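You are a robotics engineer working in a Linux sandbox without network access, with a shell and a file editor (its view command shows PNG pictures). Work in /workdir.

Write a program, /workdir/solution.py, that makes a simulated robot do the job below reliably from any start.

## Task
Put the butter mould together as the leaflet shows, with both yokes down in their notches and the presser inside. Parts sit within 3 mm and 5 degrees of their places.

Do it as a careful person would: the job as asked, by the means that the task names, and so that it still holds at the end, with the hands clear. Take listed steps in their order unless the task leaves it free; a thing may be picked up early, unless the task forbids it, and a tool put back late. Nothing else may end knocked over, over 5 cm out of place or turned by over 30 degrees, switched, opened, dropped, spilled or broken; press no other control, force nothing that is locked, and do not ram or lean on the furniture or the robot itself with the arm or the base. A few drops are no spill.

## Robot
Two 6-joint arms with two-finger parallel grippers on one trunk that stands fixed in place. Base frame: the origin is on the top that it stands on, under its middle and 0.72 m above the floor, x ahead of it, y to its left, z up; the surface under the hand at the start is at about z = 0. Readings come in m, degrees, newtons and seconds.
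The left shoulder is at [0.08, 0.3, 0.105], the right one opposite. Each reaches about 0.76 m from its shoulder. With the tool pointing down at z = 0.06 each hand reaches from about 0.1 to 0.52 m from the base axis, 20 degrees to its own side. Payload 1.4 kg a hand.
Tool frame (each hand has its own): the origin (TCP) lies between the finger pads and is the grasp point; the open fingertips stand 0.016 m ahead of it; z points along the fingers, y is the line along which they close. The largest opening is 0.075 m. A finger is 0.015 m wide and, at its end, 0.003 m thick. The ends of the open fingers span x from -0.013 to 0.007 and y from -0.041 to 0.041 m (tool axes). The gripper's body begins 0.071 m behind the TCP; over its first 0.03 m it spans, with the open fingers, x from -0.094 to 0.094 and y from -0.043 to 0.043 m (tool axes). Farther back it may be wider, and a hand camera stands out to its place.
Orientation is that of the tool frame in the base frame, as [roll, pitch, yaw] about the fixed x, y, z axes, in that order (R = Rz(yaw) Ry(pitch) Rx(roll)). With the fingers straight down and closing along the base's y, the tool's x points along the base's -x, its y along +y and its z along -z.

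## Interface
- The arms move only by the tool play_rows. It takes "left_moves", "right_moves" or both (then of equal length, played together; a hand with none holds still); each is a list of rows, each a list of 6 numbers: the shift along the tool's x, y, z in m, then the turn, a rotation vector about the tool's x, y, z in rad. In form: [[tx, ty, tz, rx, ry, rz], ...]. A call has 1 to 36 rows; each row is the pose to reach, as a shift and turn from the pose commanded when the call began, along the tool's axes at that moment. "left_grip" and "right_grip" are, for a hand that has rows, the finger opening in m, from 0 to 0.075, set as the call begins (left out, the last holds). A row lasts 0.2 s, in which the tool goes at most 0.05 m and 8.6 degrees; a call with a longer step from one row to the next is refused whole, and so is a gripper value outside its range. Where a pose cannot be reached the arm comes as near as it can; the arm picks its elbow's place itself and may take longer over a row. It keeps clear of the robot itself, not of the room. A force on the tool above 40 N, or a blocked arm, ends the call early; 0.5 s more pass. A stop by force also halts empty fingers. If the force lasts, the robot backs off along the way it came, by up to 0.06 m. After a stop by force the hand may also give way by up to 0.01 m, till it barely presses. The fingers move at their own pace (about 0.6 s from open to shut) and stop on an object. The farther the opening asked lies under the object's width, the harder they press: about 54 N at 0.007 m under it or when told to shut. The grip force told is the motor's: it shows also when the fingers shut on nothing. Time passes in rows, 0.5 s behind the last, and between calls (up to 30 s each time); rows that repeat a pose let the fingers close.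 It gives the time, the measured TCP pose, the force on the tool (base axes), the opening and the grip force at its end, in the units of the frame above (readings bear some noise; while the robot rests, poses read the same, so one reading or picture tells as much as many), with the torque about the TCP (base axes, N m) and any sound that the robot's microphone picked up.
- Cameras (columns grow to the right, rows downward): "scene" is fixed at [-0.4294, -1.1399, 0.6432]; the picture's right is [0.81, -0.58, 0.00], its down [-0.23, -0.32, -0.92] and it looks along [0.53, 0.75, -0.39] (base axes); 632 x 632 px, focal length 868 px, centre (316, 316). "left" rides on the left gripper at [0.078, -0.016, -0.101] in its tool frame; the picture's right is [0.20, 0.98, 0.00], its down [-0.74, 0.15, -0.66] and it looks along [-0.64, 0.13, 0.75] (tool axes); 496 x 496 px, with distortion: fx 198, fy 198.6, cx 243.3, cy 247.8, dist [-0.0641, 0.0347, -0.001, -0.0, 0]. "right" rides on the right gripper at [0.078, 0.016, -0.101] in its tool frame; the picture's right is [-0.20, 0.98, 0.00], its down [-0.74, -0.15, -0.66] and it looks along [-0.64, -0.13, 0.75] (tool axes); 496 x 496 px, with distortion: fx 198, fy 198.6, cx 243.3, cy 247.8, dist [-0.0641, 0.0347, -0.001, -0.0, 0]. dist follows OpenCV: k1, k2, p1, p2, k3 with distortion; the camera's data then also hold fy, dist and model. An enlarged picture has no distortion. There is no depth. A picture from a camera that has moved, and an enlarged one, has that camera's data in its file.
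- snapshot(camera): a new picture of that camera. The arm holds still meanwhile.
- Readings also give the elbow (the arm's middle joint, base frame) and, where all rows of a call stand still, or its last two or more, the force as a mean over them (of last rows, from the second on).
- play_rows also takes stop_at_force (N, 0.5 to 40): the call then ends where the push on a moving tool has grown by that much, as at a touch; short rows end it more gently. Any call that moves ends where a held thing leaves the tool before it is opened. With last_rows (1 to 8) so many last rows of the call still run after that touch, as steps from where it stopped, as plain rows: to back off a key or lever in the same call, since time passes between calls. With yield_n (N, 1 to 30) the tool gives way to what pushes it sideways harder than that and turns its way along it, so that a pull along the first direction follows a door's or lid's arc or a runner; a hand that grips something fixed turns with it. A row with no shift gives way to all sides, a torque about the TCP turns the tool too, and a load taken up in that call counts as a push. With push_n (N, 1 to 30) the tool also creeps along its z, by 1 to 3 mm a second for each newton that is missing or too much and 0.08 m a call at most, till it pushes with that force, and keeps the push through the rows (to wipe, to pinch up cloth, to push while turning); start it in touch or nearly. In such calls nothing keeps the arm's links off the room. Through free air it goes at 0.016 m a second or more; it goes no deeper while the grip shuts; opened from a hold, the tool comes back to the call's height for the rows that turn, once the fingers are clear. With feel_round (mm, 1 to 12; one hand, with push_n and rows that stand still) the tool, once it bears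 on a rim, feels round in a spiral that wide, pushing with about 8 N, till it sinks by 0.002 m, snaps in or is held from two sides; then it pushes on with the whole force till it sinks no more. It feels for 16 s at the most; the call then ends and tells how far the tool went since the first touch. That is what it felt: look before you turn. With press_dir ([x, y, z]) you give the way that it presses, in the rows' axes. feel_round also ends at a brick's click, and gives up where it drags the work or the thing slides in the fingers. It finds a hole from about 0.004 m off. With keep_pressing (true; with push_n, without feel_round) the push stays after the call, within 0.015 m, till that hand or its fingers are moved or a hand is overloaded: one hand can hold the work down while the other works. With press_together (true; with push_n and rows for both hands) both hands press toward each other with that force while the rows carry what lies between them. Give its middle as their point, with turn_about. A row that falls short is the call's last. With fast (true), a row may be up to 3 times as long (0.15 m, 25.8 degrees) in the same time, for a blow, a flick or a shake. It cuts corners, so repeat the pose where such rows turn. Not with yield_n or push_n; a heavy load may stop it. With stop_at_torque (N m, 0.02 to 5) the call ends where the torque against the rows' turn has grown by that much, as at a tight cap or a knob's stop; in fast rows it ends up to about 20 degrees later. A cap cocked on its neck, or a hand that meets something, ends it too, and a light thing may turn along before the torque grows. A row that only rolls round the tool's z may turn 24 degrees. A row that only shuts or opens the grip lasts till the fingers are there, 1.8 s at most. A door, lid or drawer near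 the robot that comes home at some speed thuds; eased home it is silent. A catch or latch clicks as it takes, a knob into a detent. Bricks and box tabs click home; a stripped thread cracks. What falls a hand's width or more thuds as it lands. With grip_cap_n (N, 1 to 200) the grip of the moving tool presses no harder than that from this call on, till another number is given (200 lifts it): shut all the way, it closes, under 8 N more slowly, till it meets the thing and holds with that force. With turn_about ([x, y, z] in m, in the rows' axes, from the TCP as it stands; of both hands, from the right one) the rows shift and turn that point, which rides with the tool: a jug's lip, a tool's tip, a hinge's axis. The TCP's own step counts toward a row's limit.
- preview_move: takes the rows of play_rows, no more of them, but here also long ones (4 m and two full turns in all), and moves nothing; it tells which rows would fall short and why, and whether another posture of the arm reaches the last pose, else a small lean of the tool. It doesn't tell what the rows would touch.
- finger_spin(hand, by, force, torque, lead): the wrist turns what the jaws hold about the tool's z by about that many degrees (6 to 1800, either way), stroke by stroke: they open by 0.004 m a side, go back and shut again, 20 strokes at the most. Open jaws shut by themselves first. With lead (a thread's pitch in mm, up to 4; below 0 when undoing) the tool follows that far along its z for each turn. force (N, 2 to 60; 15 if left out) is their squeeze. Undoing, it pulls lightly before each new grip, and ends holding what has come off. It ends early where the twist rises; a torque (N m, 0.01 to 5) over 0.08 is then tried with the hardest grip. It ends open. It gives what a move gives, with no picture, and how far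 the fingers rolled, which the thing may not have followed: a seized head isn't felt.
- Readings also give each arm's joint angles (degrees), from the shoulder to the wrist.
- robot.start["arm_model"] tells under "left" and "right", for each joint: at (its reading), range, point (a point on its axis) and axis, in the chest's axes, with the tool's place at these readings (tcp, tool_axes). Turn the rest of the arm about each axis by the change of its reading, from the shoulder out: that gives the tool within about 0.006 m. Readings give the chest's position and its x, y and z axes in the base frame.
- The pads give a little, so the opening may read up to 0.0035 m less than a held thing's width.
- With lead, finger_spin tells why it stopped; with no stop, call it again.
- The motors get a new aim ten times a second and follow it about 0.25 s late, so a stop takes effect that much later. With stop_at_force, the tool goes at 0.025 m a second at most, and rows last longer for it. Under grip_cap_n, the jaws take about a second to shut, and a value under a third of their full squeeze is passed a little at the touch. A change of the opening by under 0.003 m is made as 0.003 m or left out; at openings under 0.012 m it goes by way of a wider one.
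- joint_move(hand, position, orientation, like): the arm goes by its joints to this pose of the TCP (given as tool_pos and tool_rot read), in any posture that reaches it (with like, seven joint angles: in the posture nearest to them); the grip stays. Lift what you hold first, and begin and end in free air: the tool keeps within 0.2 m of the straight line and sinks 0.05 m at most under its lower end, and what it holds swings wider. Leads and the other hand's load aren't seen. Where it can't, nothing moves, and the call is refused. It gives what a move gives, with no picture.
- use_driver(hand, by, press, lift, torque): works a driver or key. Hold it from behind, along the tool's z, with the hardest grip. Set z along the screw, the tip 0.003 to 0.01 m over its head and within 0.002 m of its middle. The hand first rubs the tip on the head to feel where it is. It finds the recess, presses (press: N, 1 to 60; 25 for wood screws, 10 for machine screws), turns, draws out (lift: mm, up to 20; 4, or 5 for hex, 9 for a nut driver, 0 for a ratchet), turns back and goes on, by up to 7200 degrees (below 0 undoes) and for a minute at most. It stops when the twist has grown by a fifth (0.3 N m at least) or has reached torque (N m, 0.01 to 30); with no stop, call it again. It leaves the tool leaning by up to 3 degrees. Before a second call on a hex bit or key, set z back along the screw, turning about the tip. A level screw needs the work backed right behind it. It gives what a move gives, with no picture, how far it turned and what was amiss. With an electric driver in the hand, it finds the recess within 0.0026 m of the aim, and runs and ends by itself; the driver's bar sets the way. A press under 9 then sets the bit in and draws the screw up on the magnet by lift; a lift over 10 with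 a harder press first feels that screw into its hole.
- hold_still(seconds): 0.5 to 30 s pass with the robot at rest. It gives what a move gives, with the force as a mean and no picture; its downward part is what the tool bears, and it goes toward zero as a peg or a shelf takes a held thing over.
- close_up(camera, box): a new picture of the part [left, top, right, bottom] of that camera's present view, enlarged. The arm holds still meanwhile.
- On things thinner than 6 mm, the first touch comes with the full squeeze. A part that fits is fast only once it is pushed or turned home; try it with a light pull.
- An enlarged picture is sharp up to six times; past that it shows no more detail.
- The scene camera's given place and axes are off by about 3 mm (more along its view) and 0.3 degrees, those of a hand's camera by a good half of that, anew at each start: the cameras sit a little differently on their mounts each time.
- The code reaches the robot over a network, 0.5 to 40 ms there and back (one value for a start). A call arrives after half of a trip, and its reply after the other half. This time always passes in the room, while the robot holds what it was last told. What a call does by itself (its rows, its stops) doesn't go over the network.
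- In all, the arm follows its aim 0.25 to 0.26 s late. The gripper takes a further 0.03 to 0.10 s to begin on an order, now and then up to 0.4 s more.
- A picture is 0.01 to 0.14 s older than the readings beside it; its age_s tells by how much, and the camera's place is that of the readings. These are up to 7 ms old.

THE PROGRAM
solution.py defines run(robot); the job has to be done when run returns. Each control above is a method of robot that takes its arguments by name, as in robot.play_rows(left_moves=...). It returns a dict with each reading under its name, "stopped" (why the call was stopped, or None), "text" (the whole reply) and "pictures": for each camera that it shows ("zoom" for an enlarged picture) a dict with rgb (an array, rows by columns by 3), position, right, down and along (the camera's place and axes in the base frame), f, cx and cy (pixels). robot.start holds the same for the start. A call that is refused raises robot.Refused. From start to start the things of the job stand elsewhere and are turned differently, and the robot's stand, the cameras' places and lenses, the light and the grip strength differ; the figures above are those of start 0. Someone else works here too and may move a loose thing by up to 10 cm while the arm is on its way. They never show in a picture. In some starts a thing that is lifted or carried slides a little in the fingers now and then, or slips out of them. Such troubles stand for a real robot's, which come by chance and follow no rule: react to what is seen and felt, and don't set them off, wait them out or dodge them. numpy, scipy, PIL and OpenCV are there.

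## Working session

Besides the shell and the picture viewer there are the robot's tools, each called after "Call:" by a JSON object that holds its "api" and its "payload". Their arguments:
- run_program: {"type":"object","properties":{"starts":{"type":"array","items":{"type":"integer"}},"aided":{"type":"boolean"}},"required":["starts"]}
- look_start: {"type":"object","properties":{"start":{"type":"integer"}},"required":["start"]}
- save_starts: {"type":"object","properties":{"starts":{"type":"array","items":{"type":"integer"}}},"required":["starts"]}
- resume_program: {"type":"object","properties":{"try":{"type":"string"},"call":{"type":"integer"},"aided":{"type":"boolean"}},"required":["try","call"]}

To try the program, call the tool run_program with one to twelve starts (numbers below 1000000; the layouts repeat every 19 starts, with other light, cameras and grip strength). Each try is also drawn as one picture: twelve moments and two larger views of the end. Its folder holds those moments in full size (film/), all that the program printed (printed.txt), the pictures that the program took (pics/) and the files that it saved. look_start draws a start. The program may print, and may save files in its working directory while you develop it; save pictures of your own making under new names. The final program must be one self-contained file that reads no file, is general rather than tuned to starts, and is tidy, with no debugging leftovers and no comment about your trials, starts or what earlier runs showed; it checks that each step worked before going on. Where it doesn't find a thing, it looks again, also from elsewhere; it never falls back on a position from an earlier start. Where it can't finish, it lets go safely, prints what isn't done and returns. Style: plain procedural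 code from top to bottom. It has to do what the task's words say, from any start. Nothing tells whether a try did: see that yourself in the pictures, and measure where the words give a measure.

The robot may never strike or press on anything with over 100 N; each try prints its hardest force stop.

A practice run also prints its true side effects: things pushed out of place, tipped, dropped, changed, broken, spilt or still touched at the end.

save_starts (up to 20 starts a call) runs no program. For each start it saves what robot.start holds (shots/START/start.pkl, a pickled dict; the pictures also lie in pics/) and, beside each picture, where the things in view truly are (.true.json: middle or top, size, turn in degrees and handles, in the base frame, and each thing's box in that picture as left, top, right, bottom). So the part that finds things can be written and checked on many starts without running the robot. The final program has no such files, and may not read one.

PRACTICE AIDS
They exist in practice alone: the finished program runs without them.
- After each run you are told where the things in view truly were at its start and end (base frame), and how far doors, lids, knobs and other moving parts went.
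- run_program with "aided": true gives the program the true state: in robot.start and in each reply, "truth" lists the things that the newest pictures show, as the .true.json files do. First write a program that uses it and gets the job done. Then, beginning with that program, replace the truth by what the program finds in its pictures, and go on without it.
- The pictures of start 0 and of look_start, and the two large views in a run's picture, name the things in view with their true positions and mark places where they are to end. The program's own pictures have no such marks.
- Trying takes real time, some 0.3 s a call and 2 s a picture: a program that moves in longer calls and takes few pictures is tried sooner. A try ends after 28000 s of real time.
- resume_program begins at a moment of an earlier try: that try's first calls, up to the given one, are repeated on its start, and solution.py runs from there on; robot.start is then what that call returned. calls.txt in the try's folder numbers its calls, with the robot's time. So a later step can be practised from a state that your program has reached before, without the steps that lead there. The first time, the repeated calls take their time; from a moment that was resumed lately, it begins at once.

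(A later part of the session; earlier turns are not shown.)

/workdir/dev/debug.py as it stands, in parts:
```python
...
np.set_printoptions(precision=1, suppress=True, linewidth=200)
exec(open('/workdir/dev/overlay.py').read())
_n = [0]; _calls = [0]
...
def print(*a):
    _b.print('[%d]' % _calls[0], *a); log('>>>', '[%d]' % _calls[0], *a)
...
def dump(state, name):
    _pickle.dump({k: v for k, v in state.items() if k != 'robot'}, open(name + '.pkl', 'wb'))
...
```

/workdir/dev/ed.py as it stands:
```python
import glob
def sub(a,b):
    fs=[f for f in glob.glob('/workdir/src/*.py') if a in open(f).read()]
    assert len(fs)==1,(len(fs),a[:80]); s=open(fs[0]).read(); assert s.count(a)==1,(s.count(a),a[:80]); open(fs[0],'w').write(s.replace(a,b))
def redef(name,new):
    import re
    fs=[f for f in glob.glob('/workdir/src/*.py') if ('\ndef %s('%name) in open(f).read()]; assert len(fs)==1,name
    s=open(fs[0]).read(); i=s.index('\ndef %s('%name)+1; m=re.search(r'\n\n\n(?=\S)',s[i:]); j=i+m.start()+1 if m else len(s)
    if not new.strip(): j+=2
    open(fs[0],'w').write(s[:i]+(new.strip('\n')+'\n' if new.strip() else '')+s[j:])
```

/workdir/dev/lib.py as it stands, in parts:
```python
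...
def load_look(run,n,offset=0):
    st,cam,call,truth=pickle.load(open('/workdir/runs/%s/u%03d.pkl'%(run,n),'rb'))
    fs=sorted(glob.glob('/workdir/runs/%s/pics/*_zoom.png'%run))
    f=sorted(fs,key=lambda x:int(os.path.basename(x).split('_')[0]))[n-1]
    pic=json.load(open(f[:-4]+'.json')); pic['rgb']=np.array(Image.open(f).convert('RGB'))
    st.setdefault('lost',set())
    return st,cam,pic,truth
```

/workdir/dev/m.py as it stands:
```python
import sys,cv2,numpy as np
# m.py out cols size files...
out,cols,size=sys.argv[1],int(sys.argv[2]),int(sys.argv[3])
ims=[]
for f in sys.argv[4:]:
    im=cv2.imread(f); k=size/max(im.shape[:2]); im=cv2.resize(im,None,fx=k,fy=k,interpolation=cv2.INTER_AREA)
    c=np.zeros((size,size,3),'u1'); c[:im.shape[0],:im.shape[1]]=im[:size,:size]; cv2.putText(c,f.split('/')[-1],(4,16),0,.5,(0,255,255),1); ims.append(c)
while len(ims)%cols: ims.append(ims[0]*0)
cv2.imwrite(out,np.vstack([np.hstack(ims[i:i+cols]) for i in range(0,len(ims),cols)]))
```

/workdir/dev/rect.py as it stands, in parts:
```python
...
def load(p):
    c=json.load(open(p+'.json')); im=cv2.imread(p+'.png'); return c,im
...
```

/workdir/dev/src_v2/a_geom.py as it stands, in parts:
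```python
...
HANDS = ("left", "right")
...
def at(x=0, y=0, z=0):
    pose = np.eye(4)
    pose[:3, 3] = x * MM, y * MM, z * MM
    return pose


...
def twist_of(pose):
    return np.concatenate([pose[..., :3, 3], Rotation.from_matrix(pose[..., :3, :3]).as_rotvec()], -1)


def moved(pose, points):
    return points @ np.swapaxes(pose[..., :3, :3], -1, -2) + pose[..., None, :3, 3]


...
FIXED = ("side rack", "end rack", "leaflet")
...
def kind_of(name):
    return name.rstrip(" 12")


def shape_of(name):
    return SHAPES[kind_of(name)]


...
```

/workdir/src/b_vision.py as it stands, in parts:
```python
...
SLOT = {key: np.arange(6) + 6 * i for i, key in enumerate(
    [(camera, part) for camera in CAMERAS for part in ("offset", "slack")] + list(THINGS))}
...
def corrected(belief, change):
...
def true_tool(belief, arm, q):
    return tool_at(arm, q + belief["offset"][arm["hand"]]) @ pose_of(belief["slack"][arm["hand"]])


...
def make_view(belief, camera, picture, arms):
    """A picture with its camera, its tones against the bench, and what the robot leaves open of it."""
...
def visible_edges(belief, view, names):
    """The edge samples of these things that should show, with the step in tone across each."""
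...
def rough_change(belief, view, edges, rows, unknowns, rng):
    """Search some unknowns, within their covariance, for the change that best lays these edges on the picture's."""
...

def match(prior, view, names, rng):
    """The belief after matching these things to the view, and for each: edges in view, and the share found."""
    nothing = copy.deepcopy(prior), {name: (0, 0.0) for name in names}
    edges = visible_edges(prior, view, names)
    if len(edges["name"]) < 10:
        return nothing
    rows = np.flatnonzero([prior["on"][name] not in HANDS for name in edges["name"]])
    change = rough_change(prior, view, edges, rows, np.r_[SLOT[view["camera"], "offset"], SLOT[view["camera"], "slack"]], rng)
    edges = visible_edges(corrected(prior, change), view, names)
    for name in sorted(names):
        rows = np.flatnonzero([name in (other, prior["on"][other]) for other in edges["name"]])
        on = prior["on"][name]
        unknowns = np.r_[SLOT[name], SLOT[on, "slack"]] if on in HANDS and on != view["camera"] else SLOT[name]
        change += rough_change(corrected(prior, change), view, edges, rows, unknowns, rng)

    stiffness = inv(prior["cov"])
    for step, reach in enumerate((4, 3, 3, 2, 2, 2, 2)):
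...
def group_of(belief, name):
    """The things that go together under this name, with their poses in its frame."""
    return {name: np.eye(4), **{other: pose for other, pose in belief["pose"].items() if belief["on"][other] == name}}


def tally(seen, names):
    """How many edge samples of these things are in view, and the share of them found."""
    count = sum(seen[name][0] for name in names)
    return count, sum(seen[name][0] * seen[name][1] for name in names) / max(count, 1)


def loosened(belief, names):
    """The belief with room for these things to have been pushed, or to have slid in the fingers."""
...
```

View /tmp/a.jpg

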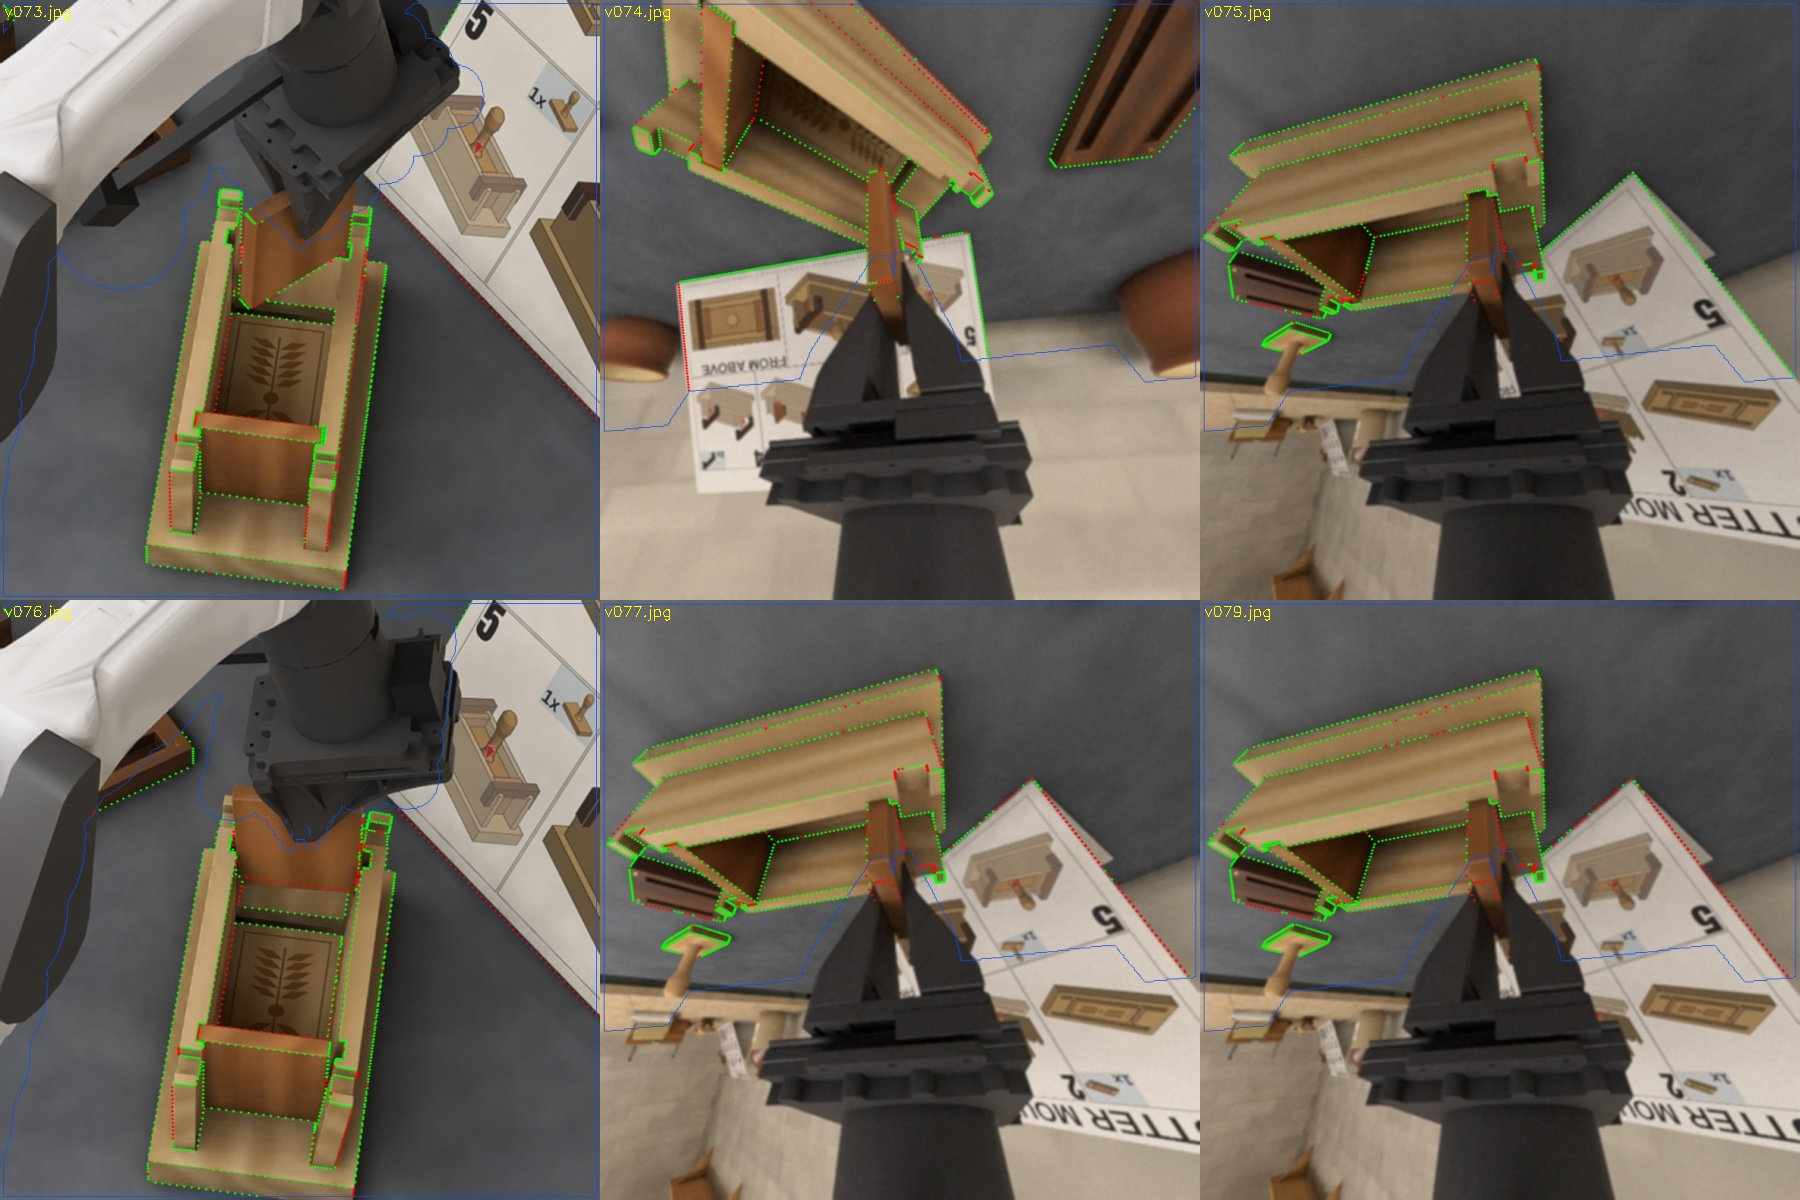

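```bash
cd /workdir; cat > dev/t_slide.py <<'EOF'
import sys
exec(open('dev/lib.py').read())
KIND = (('base', 'base'), ('side', 'side'), (' end', 'end'), ('yoke', 'yoke'), ('press', 'presser'))
def err(b,arms,name,truth):
    arm=arms[b['on'][name]]; T=true_tool(b,arm,arm['q'])@b['pose'][name]; e=None; eb=np.zeros(3)
    for t in truth or []:
        k=[k for key,k in KIND if key in t['name']]
        if k and k[0]==kind_of(name):
            d=moved(T,shape_of(name)['bounds'].mean(1)[None])[0]-t['centre']
            if e is None or norm(d)<norm(e): e=d
        if k and k[0]=='base': eb=(moved(b['pose']['base'],np.array([[0,0,.011]]))[0]-t['centre'])*[1,1,0]
    return (e-eb)@T[:3,:3]*1e3 if e is not None else np.full(3,np.nan)
out=[]
for run in sys.argv[2:]:
    for f in sorted(glob.glob('runs/%s/u*.pkl'%run)):
        n=int(f[-7:-4]); st,cam,call,truth=pickle.load(open(f,'rb'))
        held=[(h,a['load']) for h,a in st['arms'].items() if a['load']]
        if not held or cam not in (held[0][0],'scene'): continue
        st,cam,pic,truth=load_look(run,n); name=held[0][1]; prior=st['belief']
        view=make_view(prior,cam,pic,st['arms']); names=[x for x in prior['pose'] if x!='leaflet']; rng=np.random.default_rng(0)
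        b0,s0=match(prior,view,names,rng)
        if s0[name][0]<15: continue
        b1,s1=match(loosened(prior,[name]),view,names,rng)
        d=twist_of(inv(b0['pose'][name]@at(z=37))@b1['pose'][name]@at(z=37))*[1e3,1e3,1e3,57,57,57]
        out.append((run,n,cam,name,s0[name],s1[name],d,err(b0,view['arms'],name,truth),err(b1,view['arms'],name,truth)))
pickle.dump(out,open(sys.argv[1],'wb'))
EOF
export OMP_NUM_THREADS=1 OPENBLAS_NUM_THREADS=1
(python3 dev/t_slide.py /tmp/sl1.pkl 018_start6 018_start7 018_start8 017_start5 &) ; time python3 dev/t_slide.py /tmp/sl2.pkl 018_start9 018_start10 018_start11 017_start3; sleep 20; ls /tmp/sl*.pkl
```

```text
/tmp/sl2.pkl
real	1m39.950s
user	1m37.086s
sys	0m1.322s
```

```bash
cd /workdir; sleep 15; cat > /tmp/p.py <<'EOF'
import pickle,numpy as np
np.set_printoptions(precision=1,suppress=True,linewidth=200)
D=pickle.load(open('/tmp/sl1.pkl','rb'))+pickle.load(open('/tmp/sl2.pkl','rb'))
print(len(D))
for run,n,cam,name,s0,s1,d,e0,e1 in D:
    if s1[1]-s0[1]>0.1 or np.linalg.norm(d[[0,2]])>1.5 or s0[1]<0.55:
        print(run[2:],n,cam[:2],name,'%d/%.2f -> %d/%.2f'%(*s0,*s1),d[[0,2,4]],e0,e1)
import collections
for k in ('side','end','yoke','pres'):
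    for c in ('sc','h'):
        x=np.array([[s0[0],s0[1],s1[1]] for run,n,cam,name,s0,s1,d,e0,e1 in D if name.startswith(k) and (cam=='scene')==(c=='sc')])
        if len(x): print(k,c,len(x),np.percentile(x[:,0],[10,50,90]),np.percentile(x[:,1]*100,[10,50,90]),np.percentile((x[:,2]-x[:,1])*100,[10,50,90]))
EOF
python3 /tmp/p.py
```

```text
345
8_start6 19 sc side 2 47/0.83 -> 46/0.85 [ 3.3 -2.2 -0.1] [ 1.1 -0.5  0. ] [ 3.3 -0.  -2.8]
8_start6 44 sc end 1 57/0.70 -> 57/0.88 [ 0.9  2.1 -1.3] [-0.4  1.1 -1.3] [-0.   1.3  0.7]
8_start6 46 sc end 1 40/0.70 -> 46/0.83 [-0.1  1.7  1.9] [-1.6  0.7  0.4] [-1.4  0.3  1.9]
8_start6 48 sc end 1 36/0.75 -> 40/0.72 [0.3 1.5 0.8] [-1.4 -0.2  0.5] [-1.3 -0.6  1.8]
8_start6 60 sc end 1 17/0.82 -> 17/0.88 [0.7 2.2 1.8] [-1.  -1.3  1.1] [ 0.4 -1.7  2.9]
8_start6 63 ri end 1 39/0.72 -> 38/0.66 [ 0.1 -1.7  0.8] [-1.2  0.8  0. ] [-1.   0.8 -1.7]
8_start6 64 sc end 1 27/0.56 -> 28/0.82 [ 1.2  0.1 -0.1] [-1.8  0.4  0. ] [-0.9  0.5  0.1]
8_start6 72 ri end 2 56/0.73 -> 54/0.89 [ 0.6  0.3 -0.7] [ 0.3 -1.2 -1. ] [ 0.9 -1.2 -0.7]
8_start6 73 sc end 2 58/0.69 -> 58/0.72 [-0.2  1.6  0. ] [ 0.6 -0.3 -1.4] [ 0.  -0.8 -0.1]
8_start6 75 ri end 2 40/0.38 -> 41/0.61 [ 0.1 -3.6 -6. ] [ 1.3 -0.1  5.3] [ 1.5 -0.2  1.6]
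8_start6 76 sc end 2 57/0.44 -> 41/0.78 [ 0.  -3.4 -4.9] [ 1.5 -1.2  4.4] [ 1.5 -0.7  1.2]
8_start6 77 ri end 2 36/0.33 -> 37/0.59 [-0.1 -3.3 -6. ] [ 0.6 -0.3  6. ] [ 0.7 -0.3  2.5]
8_start6 78 sc end 2 44/0.43 -> 33/0.58 [ 0.4 -3.8 -3.9] [ 0.9 -1.1  5.3] [ 1.1 -0.4  1.8]
8_start6 79 ri end 2 36/0.31 -> 36/0.53 [-0.5 -3.9 -5.2] [0.8 0.3 5.4] [0.4 0.3 1.4]
8_start6 80 sc end 2 45/0.42 -> 33/0.73 [ 0.5 -3.8 -3.4] [ 1.3 -1.1  4.8] [ 1.9 -0.5  1.2]
8_start6 81 ri end 2 15/0.13 -> 14/0.50 [-0.2 -1.7 -2. ] [ 1.7 -0.2  4.9] [ 1.6 -0.2  3.2]
8_start6 83 ri end 2 56/0.54 -> 57/0.72 [ 0.2 -3.3 -5.5] [-0.5 -1.3  5.2] [-0.1 -1.4  1.9]
8_start6 84 sc end 2 61/0.54 -> 63/0.73 [ 0.4 -3.1 -2.3] [-0.7 -2.6  3.5] [-0.4 -1.4  1. ]
8_start6 85 ri end 2 56/0.62 -> 58/0.72 [ 0.1 -3.1 -3.7] [ 1.3 -1.6  4. ] [ 1.4 -1.6  0.9]
8_start6 86 ri end 2 41/0.41 -> 39/0.59 [ 0.6 -2.9 -4.2] [ 1.5 -0.4  3.4] [ 2.1 -0.4  0.3]
8_start6 87 sc end 2 49/0.59 -> 37/0.73 [ 0.3 -2.1 -3.1] [ 1.2 -1.1  2.6] [ 1.7 -0.5  0.8]
8_start6 88 ri end 2 36/0.39 -> 36/0.61 [ 0.3 -2.4 -3.5] [ 1.7 -0.5  2.9] [ 2.1 -0.5  0.4]
8_start6 98 sc yoke 2 99/0.63 -> 99/0.72 [-0.1  3.6 -0.6] [-2.6  0.3  0.7] [-2.1 -1.3  3.6]
8_start6 101 ri yoke 2 57/0.47 -> 58/0.76 [ 0.7 -0.1  0.8] [-2.  -0.1  0.1] [-1.6 -0.1 -0. ]
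8_start6 109 sc yoke 1 112/0.78 -> 111/0.73 [ 0.3  1.8 -0.1] [ 2.9  0.3 -0.5] [ 3.2 -0.6  0.8]
8_start6 113 le yoke 1 52/0.83 -> 53/0.91 [-0.3  1.7 -1.9] [ 4.  -0.1 -0.2] [ 4.4 -0.1  1.3]
8_start6 123 ri presser 27/0.89 -> 27/0.93 [ 0.1 -1.7 -0.1] [ 0.7 -0.2 -0.5] [ 0.7 -0.6 -2.2]
8_start7 42 ri end 1 54/0.65 -> 55/0.84 [-0.7 -1.3 -2.9] [-0.2  0.2  2.7] [-0.8  0.2  1.5]
8_start7 43 sc end 1 83/0.73 -> 96/0.86 [ 0.  -1.  -0.6] [0.3 1.  0.9] [0.3 0.4 0.6]
8_start7 44 ri end 1 55/0.62 -> 55/0.73 [-1.5 -0.7 -0.8] [ 1.5 -0.4  1.6] [-0.  -0.3  0.9]
8_start7 45 ri end 1 40/0.53 -> 41/0.76 [-0.8  0.8 -2.6] [ 1.7 -0.3  1.6] [ 1.1 -0.3  2.3]
8_start7 66 ri yoke 2 71/0.76 -> 71/0.77 [ 0.7 -2.   0.3] [ 0.7 -0.  -1.4] [ 1.3 -0.1 -3.4]
8_start7 74 le yoke 1 82/0.65 -> 82/0.96 [-0.3 -1.8 -1.9] [2.9 0.7 1.6] [ 3.1  0.8 -0.3]
8_start7 76 sc yoke 1 112/0.75 -> 111/0.75 [0.7 2.8 0.1] [ 0.8  1.8 -0.7] [0.1 0.7 0.9]
8_start8 27 sc side 1 101/0.43 -> 98/0.37 [-0.8 -0.5 -0.1] [-0.8  0.2  0.2] [-1.3  0.6 -0.5]
8_start8 34 sc end 2 50/0.70 -> 51/0.69 [0.8 1.6 0.3] [-1.1  1.2 -0.5] [-0.3  1.7  0.9]
8_start8 45 sc end 1 64/0.77 -> 64/0.81 [ 0.8 -1.5  0.2] [ 1.1 -0.6 -1.8] [ 1.7 -1.2 -3.1]
8_start8 47 ri end 1 36/0.83 -> 40/0.88 [ 1.5  1.3 -2.3] [ 2.8 -0.2 -1.6] [ 4.2 -0.2 -0.5]
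8_start8 70 le yoke 2 66/0.82 -> 66/0.92 [-1.1 -0.1 -0.8] [-8.2  0.8  1.3] [-9.   0.8  1.3]
7_start5 25 sc side 2 102/0.93 -> 102/0.92 [ 1.5 -1.3  0.3] [-0.4  1.4 -1.7] [-0.6  1.6 -2.2]
7_start5 27 sc side 2 67/0.99 -> 67/0.99 [ 0.5 -1.5  0.5] [-0.5  2.3 -2.4] [-0.8  2.5 -3.5]
7_start5 34 sc end 2 47/0.62 -> 46/0.67 [ 0.4  1.7 -0.6] [-1.  -1.3 -1.4] [-0.8 -0.8  0.1]
7_start5 37 sc end 2 29/0.45 -> 30/0.73 [-3.   0.7  3.5] [ 0.4  0.  -1. ] [-2.6 -0.9 -0.4]
7_start5 39 sc end 2 25/0.60 -> 25/0.64 [-2.6  3.1  1.1] [ 1.   0.1 -1.2] [-1.7 -0.7  2. ]
7_start5 40 ri end 2 41/0.54 -> 41/0.56 [ 0.4  0.  -0.2] [ 1.8 -0.4 -0.4] [ 2.2 -0.4 -0.4]
7_start5 41 sc end 2 26/0.50 -> 24/0.54 [-0.1 -2.  -1.1] [ 1.2  0.3 -0.4] [ 1.   0.1 -2.4]
7_start5 42 ri end 2 36/0.47 -> 35/0.51 [-0.4 -0.7  1. ] [ 1.8 -0.9 -0.5] [ 1.5 -0.9 -1.2]
7_start5 43 sc end 2 25/0.52 -> 30/0.63 [-0.9 -1.4  2.6] [ 1.7 -0.1 -1. ] [ 0.7 -0.3 -2.1]
7_start5 54 ri end 1 39/0.72 -> 42/0.79 [ 1.7  0.9 -2. ] [-0.9 -1.1 -0.7] [ 0.8 -1.1  0.2]
7_start5 66 sc yoke 1 16/0.44 -> 17/0.47 [-0.  -0.9  0.1] [ 1.3 -0.7  0.6] [ 1.3 -0.8 -0.4]
7_start5 89 ri presser 28/0.86 -> 10/0.90 [-0.5 -3.1  0.3] [-1.1 -0.2 -0.8] [-1.5 -2.8 -4.1]
8_start9 39 ri end 1 40/0.78 -> 41/0.83 [ 0.5  2.3 -2.4] [-0.5 -1.  -0.7] [ 0.  -1.   1.6]
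8_start9 41 ri end 1 39/0.67 -> 37/0.78 [ 0.   2.  -1.7] [ 0.9 -1.2 -1.3] [ 0.9 -1.2  0.7]
8_start9 50 ri end 2 52/0.65 -> 52/0.71 [-0.9  1.6 -0.7] [ 1.   0.7 -0.8] [0.1 0.7 0.8]
8_start9 54 ri end 2 40/0.47 -> 39/0.44 [-0.7 -0.4  0.9] [ 1.7 -0.3  0.2] [ 1.  -0.3 -0.2]
8_start9 64 sc yoke 2 87/0.91 -> 86/0.91 [ 1.1  1.9 -0. ] [-0.6  1.5 -1.3] [0.5 0.7 0.3]
8_start9 67 sc yoke 2 49/0.92 -> 48/0.94 [0.2 1.9 0.5] [ 0.3  1.1 -0.3] [0.8 0.7 1.2]
8_start9 74 sc yoke 1 59/0.78 -> 59/0.78 [1.4 2.4 0.3] [-3.   1.8 -2. ] [-1.7  1.3  0.3]
8_start9 84 sc presser 41/0.56 -> 41/0.78 [0.1 1.5 0.6] [-0.  -0.1  1.2] [-0.1  0.9  2.6]
8_start9 86 ri presser 28/0.82 -> 6/1.00 [ 0.8 -1.  -0.7] [1.5 0.8 0.1] [ 2.1  4.3 -1.2]
8_start10 18 ri side 2 107/0.50 -> 94/0.89 [ 0.4 -4.9 -1.2] [0.4 1.1 5.1] [0.8 1.  0.2]
8_start10 28 ri side 1 92/0.59 -> 100/1.00 [-0.8 -1.8  4.1] [ 1.  -1.2  3. ] [ 0.1 -1.2  1.2]
8_start10 37 ri end 2 56/0.68 -> 58/0.97 [-1.9 -2.6 -3.6] [-0.8  0.2  6.3] [-2.6  0.1  3.9]
8_start10 38 ri end 2 58/0.67 -> 60/0.80 [ 0.  -2.3 -2.9] [-1.9  0.3  6.9] [-1.6  0.3  4.6]
8_start10 39 sc end 2 65/0.82 -> 66/0.95 [ 0.4 -1.8 -2.2] [ 0.4 -0.6  1.6] [ 0.9 -0.   0.1]
8_start10 40 ri end 2 56/0.70 -> 58/0.88 [ 0.1 -2.7 -2.8] [0.8 0.2 2.4] [ 0.8  0.2 -0.3]
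8_start10 41 ri end 2 39/0.59 -> 43/0.79 [ 1.3 -0.5 -5.4] [ 0.2 -0.7  1.9] [ 1.6 -0.7  1.3]
8_start10 50 ri end 1 50/0.56 -> 52/0.67 [-1.2 -0.8  1.7] [ 1.5  0.8 -1.1] [ 0.3  0.7 -1.9]
8_start10 52 ri end 1 49/0.53 -> 52/0.71 [-1.8  1.   0.4] [1.5 0.2 0.3] [-0.3  0.3  1.3]
8_start10 82 ri presser 25/0.68 -> 25/0.80 [-0.  -0.3  0.2] [-0.5 -1.1  0.1] [-0.5 -1.1 -0.3]
8_start11 14 ri side 2 82/0.55 -> 82/0.56 [ 0.  0. -0.] [ 1.2 -0.8 -1.4] [ 1.2 -0.8 -1.4]
8_start11 52 sc end 1 18/0.94 -> 18/0.89 [0.2 1.8 0.2] [ 0.4 -0.8 -2.2] [ 0.3 -0.4 -0.5]
8_start11 78 ri yoke 2 52/0.81 -> 52/0.94 [1.1 0.6 0.5] [-2.2  2.2  0.2] [-1.2  2.3  0.8]
8_start11 79 ri yoke 2 50/0.68 -> 52/0.85 [ 0.8 -0.3  0.2] [-0.8 -0.8 -2.5] [-0.1 -0.8 -2.8]
8_start11 80 sc yoke 2 84/0.88 -> 84/0.87 [-0.7  2.7  0.1] [ 0.3 -0.  -0.7] [-0.4 -0.9  1.7]
7_start3 37 ri end 1 53/0.89 -> 53/0.92 [ 1.3 -0.9 -0.1] [ 1.  -1.7 -0.6] [ 2.2 -1.7 -1.6]
7_start3 61 ri yoke 1 64/0.72 -> 62/0.85 [-1.1  0.4 -0.9] [3.2 1.  0.1] [2.3 0.9 0.5]
7_start3 65 sc yoke 1 22/0.82 -> 21/0.86 [ 1.6 -0.9  1.2] [ 1.7 -0.5  0.5] [ 2.3 -0.5 -0.7]
7_start3 66 ri yoke 1 61/0.74 -> 57/0.91 [ 1.4 -2.7  4.2] [-1.5  1.7  1.2] [-1.4  1.6 -1.5]
7_start3 67 sc yoke 1 19/0.47 -> 19/0.53 [ 0.1  0.7 -1.1] [-1.4  1.8  0.8] [-1.   1.6  1.6]
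7_start3 71 sc yoke 1 50/0.78 -> 49/0.90 [-1.  -1.5  1.1] [-2.   0.4 -0.2] [-3.3  0.7 -1.7]
7_start3 82 ri yoke 2 73/0.62 -> 73/0.93 [ 2.5 -0.6  0.6] [-3.9  2.7  0.4] [-1.5  2.6 -0.1]
side sc 24 [ 50.6 109.  192.9] [76.2 83.8 95.1] [-4.8  0.   1.7]
side h 75 [ 89.4 143.  167.6] [ 70.4  96.7 100. ] [-0.9  0.   4.8]
end sc 44 [25.3 43.5 64. ] [50.6 71.  88.1] [-4.1  4.  18.5]
end h 82 [37.  52.5 56. ] [52.6 71.8 94.6] [-5.3  1.8 18.8]
yoke sc 28 [ 19.7  85.5 112. ] [63.6 82.4 92.8] [-3.6  0.   5.3]
yoke h 65 [56. 68. 73.] [68.8 85.3 95.9] [-1.3  0.  12.3]
pres sc 6 [ 58.   95.5 112. ] [58.3 72.9 88.6] [-1.5  4.3 14.2]
pres h 21 [ 25. 105. 114.] [ 77.1  87.6 100. ] [0.  0.  4.3]
```

```bash
cd /workdir; grep -h "presser" runs/01[78]_start*/log.txt | grep -v "LOST.*yoke\|look [0-9] " | grep "presser:" | cut -c1-110 | tail -40; cd runs/018_start10; python3 ../../dev/m.py /tmp/a.jpg 3 600 v082.jpg v084.jpg v085.jpg v086.jpg v090.jpg v091.jpg
```

```text
  look 86 c249 right presser:114/1.00   ERR end1[ 2 -2 -1] yoke2[ 1 -2  0] presser[-9  4  1]
  look 87 c254 right base:134/0.89 presser:106/0.90   ERR end1[ 2 -3 -1] yoke1[0 1 1] presser[-1  2  2]
  look 88 c255 scene base:102/0.66 endrack:47/0.55 presser:118/0.74   ERR end1[ 2 -2 -1] yoke1[0 1 1]
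  look 89 c265 right base:168/0.89 presser:28/0.82   ERR end1[ 1 -1 -1] yoke1[-1  3  0]
  look 90 c266 scene base:103/0.64 presser:16/0.94   ERR yoke2[ 1 -2  1] end2[0 1 3] yoke1[0 2 1]
  look 79 c221 right presser:116/1.00   ERR presser[-2  0 -1]
  look 80 c225 right base:178/0.88 presser:114/0.83  
  look 81 c226 scene base:257/0.92 presser:75/0.80  
  look 82 c234 right base:168/0.86 presser:25/0.68  
  look 84 c239 right base:164/0.87 presser:33/0.15 LOST ['presser'] 
  look 85 c240 scene base:230/0.90 presser:29/0.14 LOST ['presser'] 
  look 86 c242 scene base:67/0.97 side2:23/0.39 presser:29/0.45 LOST ['presser'] 
  look 92 c255 right base:146/0.76 presser:30/0.50  
  look 93 c257 scene base:78/0.92 endrack:25/0.48 presser:29/0.17  
  look 87 c272 right base:143/0.80 presser:97/1.00   ERR presser[-3 -2  1]
  look 88 c276 right base:44/0.98 end2:53/0.51 presser:82/0.79  
  look 89 c277 scene base:257/0.65 side2:150/0.59 end2:46/0.52 presser:96/0.67  
  look 90 c286 right end2:38/0.53 presser:23/1.00   ERR end2[ 1  2 -1]
  look 92 c291 right base:69/0.70 end2:38/0.34 presser:46/0.15 LOST ['presser'] 
  look 95 c295 scene base:235/0.74 end1:46/0.41 end2:38/0.53 presser:38/0.34   ERR presser[2 2 0]
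  look 119 c319 right presser:115/1.00   ERR yoke1[ 3 -2  0] end2[ 3 -2  0] presser[-5 14  0]
  look 120 c323 right base:175/0.86 presser:111/0.74   ERR side1[-1 -2 -1] yoke1[ 2 -3  0] end2[ 2 -2  0] yoke
  look 121 c324 scene base:250/0.92 presser:95/0.74 end1:43/0.49   ERR yoke1[ 2 -2  0] end2[ 2 -2  0] yoke2[-2
  look 122 c329 right base:182/0.82 presser:97/0.88   ERR end1[-2  2 -1] yoke1[ 2 -2  0] yoke2[-3  1  0]
  look 123 c336 right base:168/0.73 presser:27/0.89   ERR yoke1[ 3 -2  0] yoke2[-3  1  0]
  look 126 c342 scene base:252/0.94 presser:25/0.48 yoke1:33/0.33   ERR yoke1[ 3 -2  0] yoke2[-3  2  0]
  look 127 c344 scene base:246/0.91 presser:25/0.56   ERR yoke1[ 3 -1  0] yoke2[-3  2  0]
  look 84 c245 right presser:114/1.00  
  look 85 c250 right base:112/0.75 presser:106/0.87  
  look 86 c251 scene base:271/0.90 end2:30/0.30 presser:104/0.95  
  look 87 c255 right base:106/0.75 presser:104/0.82  
  look 88 c262 right base:162/0.83 presser:24/1.00  
  look 82 c238 right presser:114/1.00   ERR presser[ 3 -2 -1]
  look 83 c242 right base:132/0.89 side1:80/0.44 end2:64/0.39 presser:105/0.77  
  look 84 c243 scene base:115/0.93 presser:41/0.59  
  look 85 c246 right base:124/0.77 end2:58/0.55 presser:106/0.84  
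  look 86 c253 right base:168/0.72 side1:83/0.45 end1:35/0.09 presser:28/0.82  
  look 90 c261 scene base:208/0.73 end2:46/0.50 presser:21/0.14  
```

View /tmp/a.jpg

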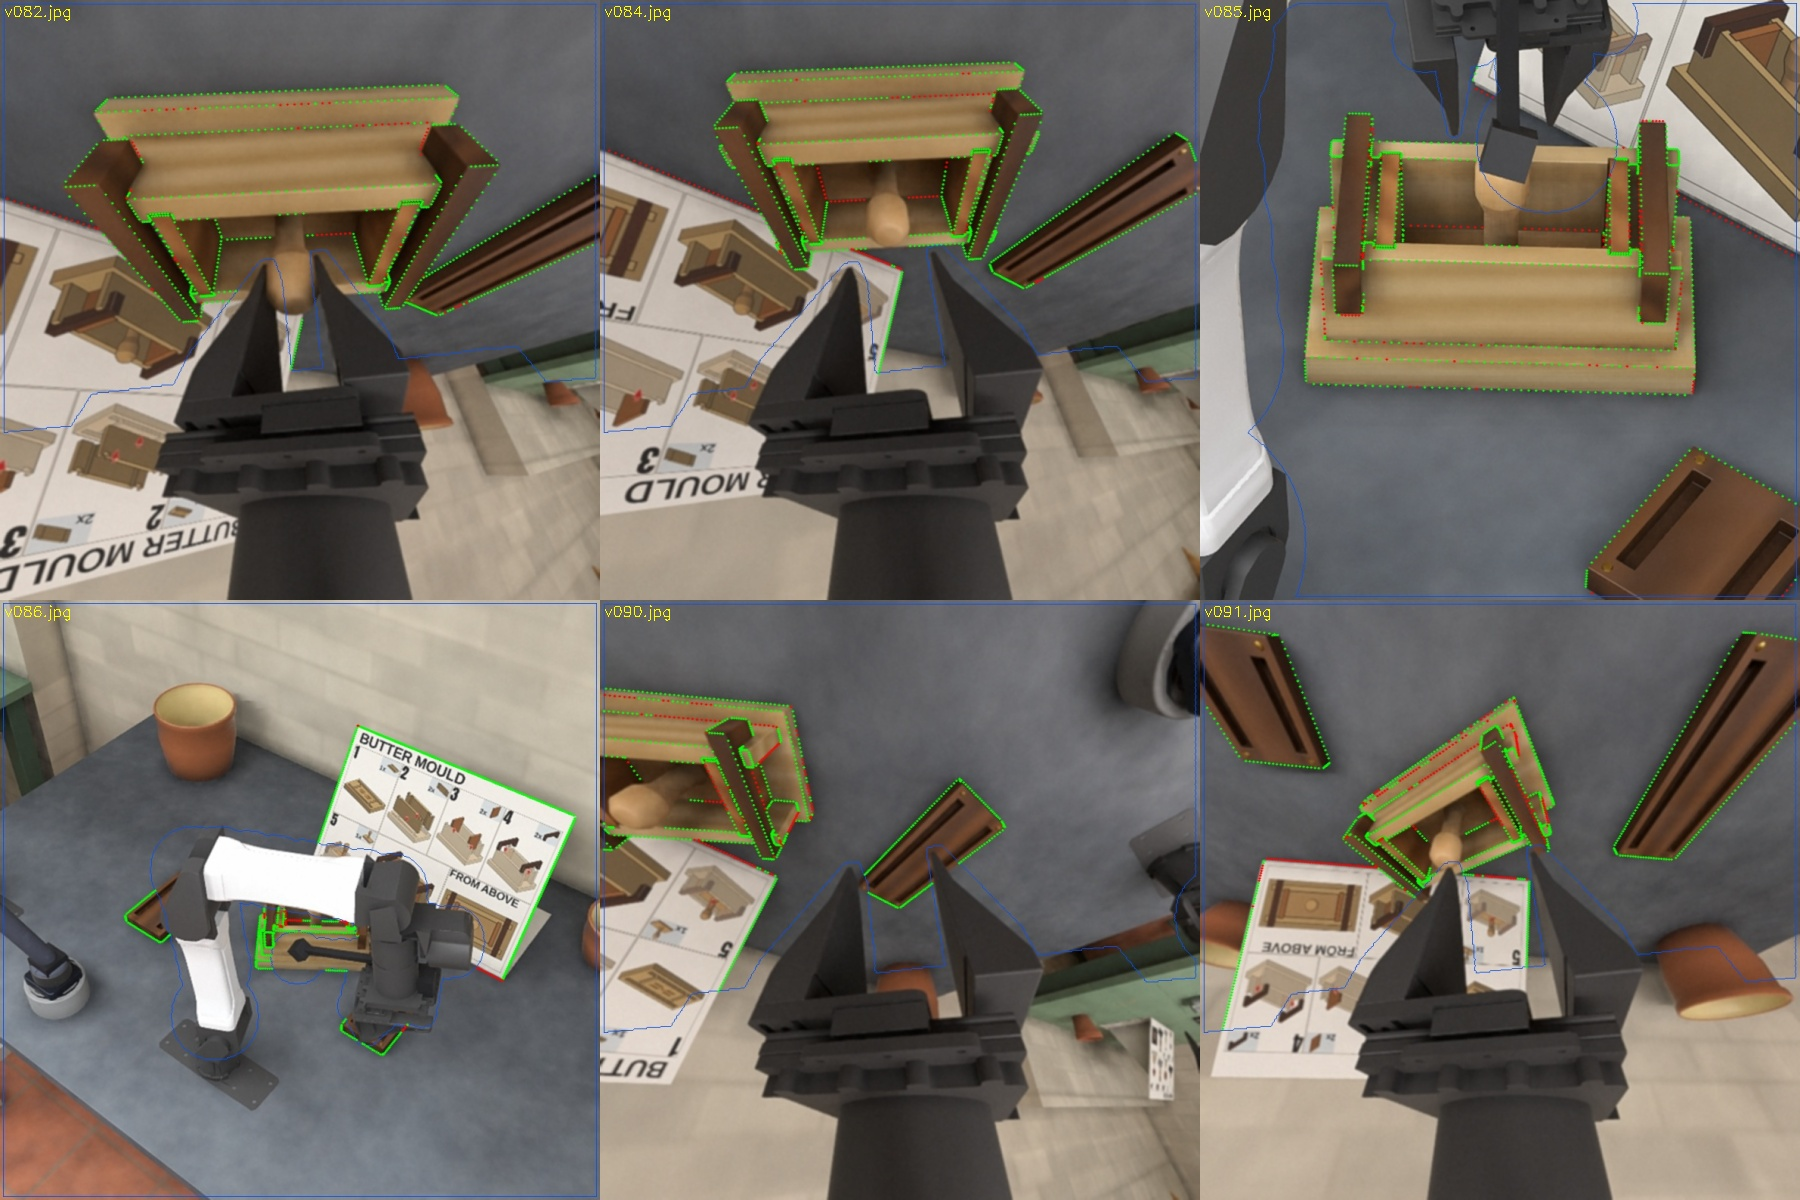

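```bash
cd /workdir; cp -r src dev/src_v3; cat > /tmp/e.py <<'EOF'
import sys; sys.path.insert(0,'/workdir/dev')
from ed import *
sub('''def match(prior, view, names, rng):
    """The belief after matching these things to the view, and for each: edges in view, and the share found."""
    nothing = copy.deepcopy(prior), {name: (0, 0.0) for name in names}
    edges = visible_edges(prior, view, names)
    if len(edges["name"]) < 10:
        return nothing
    rows = np.flatnonzero([prior["on"][name] not in HANDS for name in edges["name"]])
    change = rough_change(prior, view, edges, rows, np.r_[SLOT[view["camera"], "offset"], SLOT[view["camera"], "slack"]], rng)
''','''def match(prior, view, names, rng, guess=0):
    """The belief after matching these things to the view, and for each: edges in view, and the share found.

    The search begins with the offsets of the camera's arm changed by guess.
    """
    nothing = copy.deepcopy(prior), {name: (0, 0.0) for name in names}
    unknowns = np.r_[SLOT[view["camera"], "offset"], SLOT[view["camera"], "slack"]]
    change = np.zeros(6 * len(SLOT))
    change[unknowns[:6]] = guess
    edges = visible_edges(corrected(prior, change), view, names)
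    if len(edges["name"]) < 10:
        return nothing
    rows = np.flatnonzero([prior["on"][name] not in HANDS for name in edges["name"]])
    change += rough_change(corrected(prior, change), view, edges, rows, unknowns, rng)
''')
redef('update','''
def best_match(state, view, names):
    """The best of several matches, and its share of edges found. An arm that is not yet known gets more of them."""
    prior, camera, rng = state["belief"], view["camera"], state["rng"]
    slot = SLOT[camera, "offset"]
    attempts, enough = (3, 0.7) if camera in state["trusted"] else (12, 0.85)
    best, best_share, guess = None, -1, 0
    for attempt in range(attempts):
        belief, seen = match(prior, view, names, rng, guess)
        count, share = tally(seen, set(names) - {"leaflet"})
        if share > best_share:
            best, best_share = (belief, seen), share
        if best_share > enough or count == 0:
            break
        if attempt % 2:
            guess = 0.7 * rng.multivariate_normal(np.zeros(6), prior["cov"][np.ix_(slot, slot)])
        else:
            guess = best[0]["offset"][camera] - prior["offset"][camera]
    return best


def update(state, view):
    """Take a view into the belief, and note in it which things it confirms and which it contradicts."""
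    prior, camera = state["belief"], view["camera"]
    names = [name for name in prior["pose"] if name != "leaflet" or not state["surveyed"]]

    def share(seen, name):
        return tally(seen, group_of(prior, name))[1]

    def below(limit, count):
        return [name for name in names if tally(seen, group_of(prior, name))[0] >= count and share(seen, name) < limit]

    belief, seen = best_match(state, view, names)
    count, overall = tally(seen, set(names) - {"leaflet"})
    if count > 150 and overall > 0.72:
        state["trusted"].add(camera)
    if camera not in state["trusted"]:
        view.update(seen=seen, confirms=set(), denies=set())
        return
    doubtful = [name for name in below(0.7, 35) if name not in FIXED and prior["on"][name] != "base"]
    if doubtful:
        again = match(loosened(prior, doubtful), view, names, state["rng"])[1]
        shifted = [name for name in doubtful
                   if share(again, name) > max(share(seen, name) + 0.15, 0.5 if prior["on"][name] else 0.7)]
        if shifted:
            prior = loosened(prior, shifted)
            belief, seen = match(prior, view, names, state["rng"])
    astray = {member for name in below(0.5, 20) for member in group_of(prior, name)}
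    if astray:
        belief, again = match(prior, view, [name for name in names if name not in astray], state["rng"])
        seen.update(again)
    state["belief"] = belief
    view.update(seen=seen, confirms={name for name in names if name not in astray and seen[name][0] >= 25},
                denies={name for name in astray if seen[name][0] >= 40})
''')
EOF
python3 /tmp/e.py; cat > dev/t_lock3.py <<'EOF'
import sys
exec(open('dev/lib.py').read())
for run in sys.argv[1:]:
    for n in (2,5):
        st,cam,pic,truth=load_look(run,n); st['trusted']={'scene'}
        view=make_view(st['belief'],cam,pic,st['arms']); prior=st['belief']; names=list(prior['pose']); arm=view['arms'][cam]
        out=[]; t=time.time()
        for seed in range(4):
            st['rng']=np.random.default_rng(seed); b,seen=best_match(st,view,names); c,s=tally(seen,set(names)-{'leaflet'})
            out.append('%d/%.2f'%(c,s))
        print(run,n,cam,*out,(twist_of(inv(true_tool(prior,arm,arm['q']))@true_tool(b,arm,arm['q']))*[1e3,1e3,1e3,57,57,57]).round(),{k:'%d/%.2f'%v for k,v in seen.items() if v[0]>15 and v[1]<.7},'%.1fs'%((time.time()-t)/4),flush=True)
EOF
export OMP_NUM_THREADS=1 OPENBLAS_NUM_THREADS=1
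python3 dev/t_lock3.py 017_start2 017_start3 017_start5 017_start6 018_start6 > /tmp/l1.txt & python3 dev/t_lock3.py 018_start7 018_start8 018_start9 018_start10 018_start11; wait; cat /tmp/l1.txt
```

```text
018_start7 2 left 326/0.97 329/0.98 330/0.98 328/0.98 [ 11. -14.   3.  -1.  -1.   0.] {} 0.1s
018_start7 5 right 1004/0.94 1004/0.94 1004/0.94 1003/0.94 [ 7. 10. -1.  1.  0.  1.] {'leaflet': '76/0.30'} 0.3s
018_start8 2 left 744/0.95 744/0.95 744/0.95 744/0.95 [ 5. 16. -2. -1.  3.  0.] {} 0.2s
018_start8 5 right 1194/0.93 1196/0.93 1195/0.93 1194/0.93 [-0. 15.  0. -1. -2.  2.] {} 0.3s
018_start9 2 left 1406/0.95 1409/0.95 1406/0.95 1406/0.95 [-13.   3.   3.  -1.  -2.   1.] {} 0.4s
018_start9 5 right 1108/0.93 1108/0.93 1107/0.93 1108/0.93 [ -3. -10.   2.   1.   1.  -2.] {} 0.3s
018_start10 2 left 224/0.76 228/0.77 228/0.76 214/0.75 [ 0. -5.  0.  1.  1. -8.] {'base': '23/0.39', 'leaflet': '73/0.30', 'presser': '60/0.43'} 1.1s
018_start10 5 right 1041/0.94 1042/0.94 1047/0.94 1043/0.94 [ 4. -8.  2.  2.  3. -2.] {'leaflet': '81/0.30'} 0.3s
018_start11 2 left 1372/0.98 1373/0.98 1372/0.98 1370/0.98 [ 9.  5. -4. -2.  0. -1.] {} 0.4s
018_start11 5 right 966/0.96 959/0.96 961/0.96 954/0.96 [ 0. -4.  2.  1.  3.  2.] {} 0.3s
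017_start2 2 left 845/0.92 845/0.93 845/0.93 848/0.92 [  3. -12.  -4.  -1.  -3.  -1.] {} 0.3s
017_start2 5 right 1178/0.92 1177/0.92 1177/0.91 1177/0.91 [ 4. -2.  3. -1.  2. -1.] {'leaflet': '58/0.00'} 0.3s
017_start3 2 left 1003/0.93 1003/0.93 1003/0.93 1003/0.93 [ 12. -12.  -3.   2.  -1.  -2.] {} 0.3s
017_start3 5 right 1183/0.92 1183/0.92 1182/0.92 1183/0.92 [5. 4. 3. 2. 2. 2.] {'leaflet': '89/0.67'} 0.4s
017_start5 2 left 1438/0.92 1431/0.92 1441/0.93 1442/0.93 [ -8. -10.  -3.  -2.  -3.   1.] {'leaflet': '164/0.67'} 0.4s
017_start5 5 right 885/0.95 885/0.95 886/0.95 885/0.95 [ 3. -5.  2.  2.  2.  6.] {} 0.3s
017_start6 2 left 1107/0.93 1107/0.93 1107/0.93 1107/0.93 [-11.  -5.  -3.  -1.  -3.   2.] {} 0.3s
017_start6 5 right 878/0.59 843/0.93 857/0.92 845/0.93 [  2. -20.   7.   0.   6.  -0.] {'leaflet': '59/0.02'} 2.2s
018_start6 2 left 1107/0.93 1107/0.93 1107/0.93 1107/0.93 [ -9. -10.  -3.  -1.  -3.   2.] {} 0.3s
018_start6 5 right 847/0.92 847/0.92 848/0.92 848/0.92 [  4. -22.   6.   0.   6.  -0.] {'leaflet': '59/0.03'} 0.6s
```

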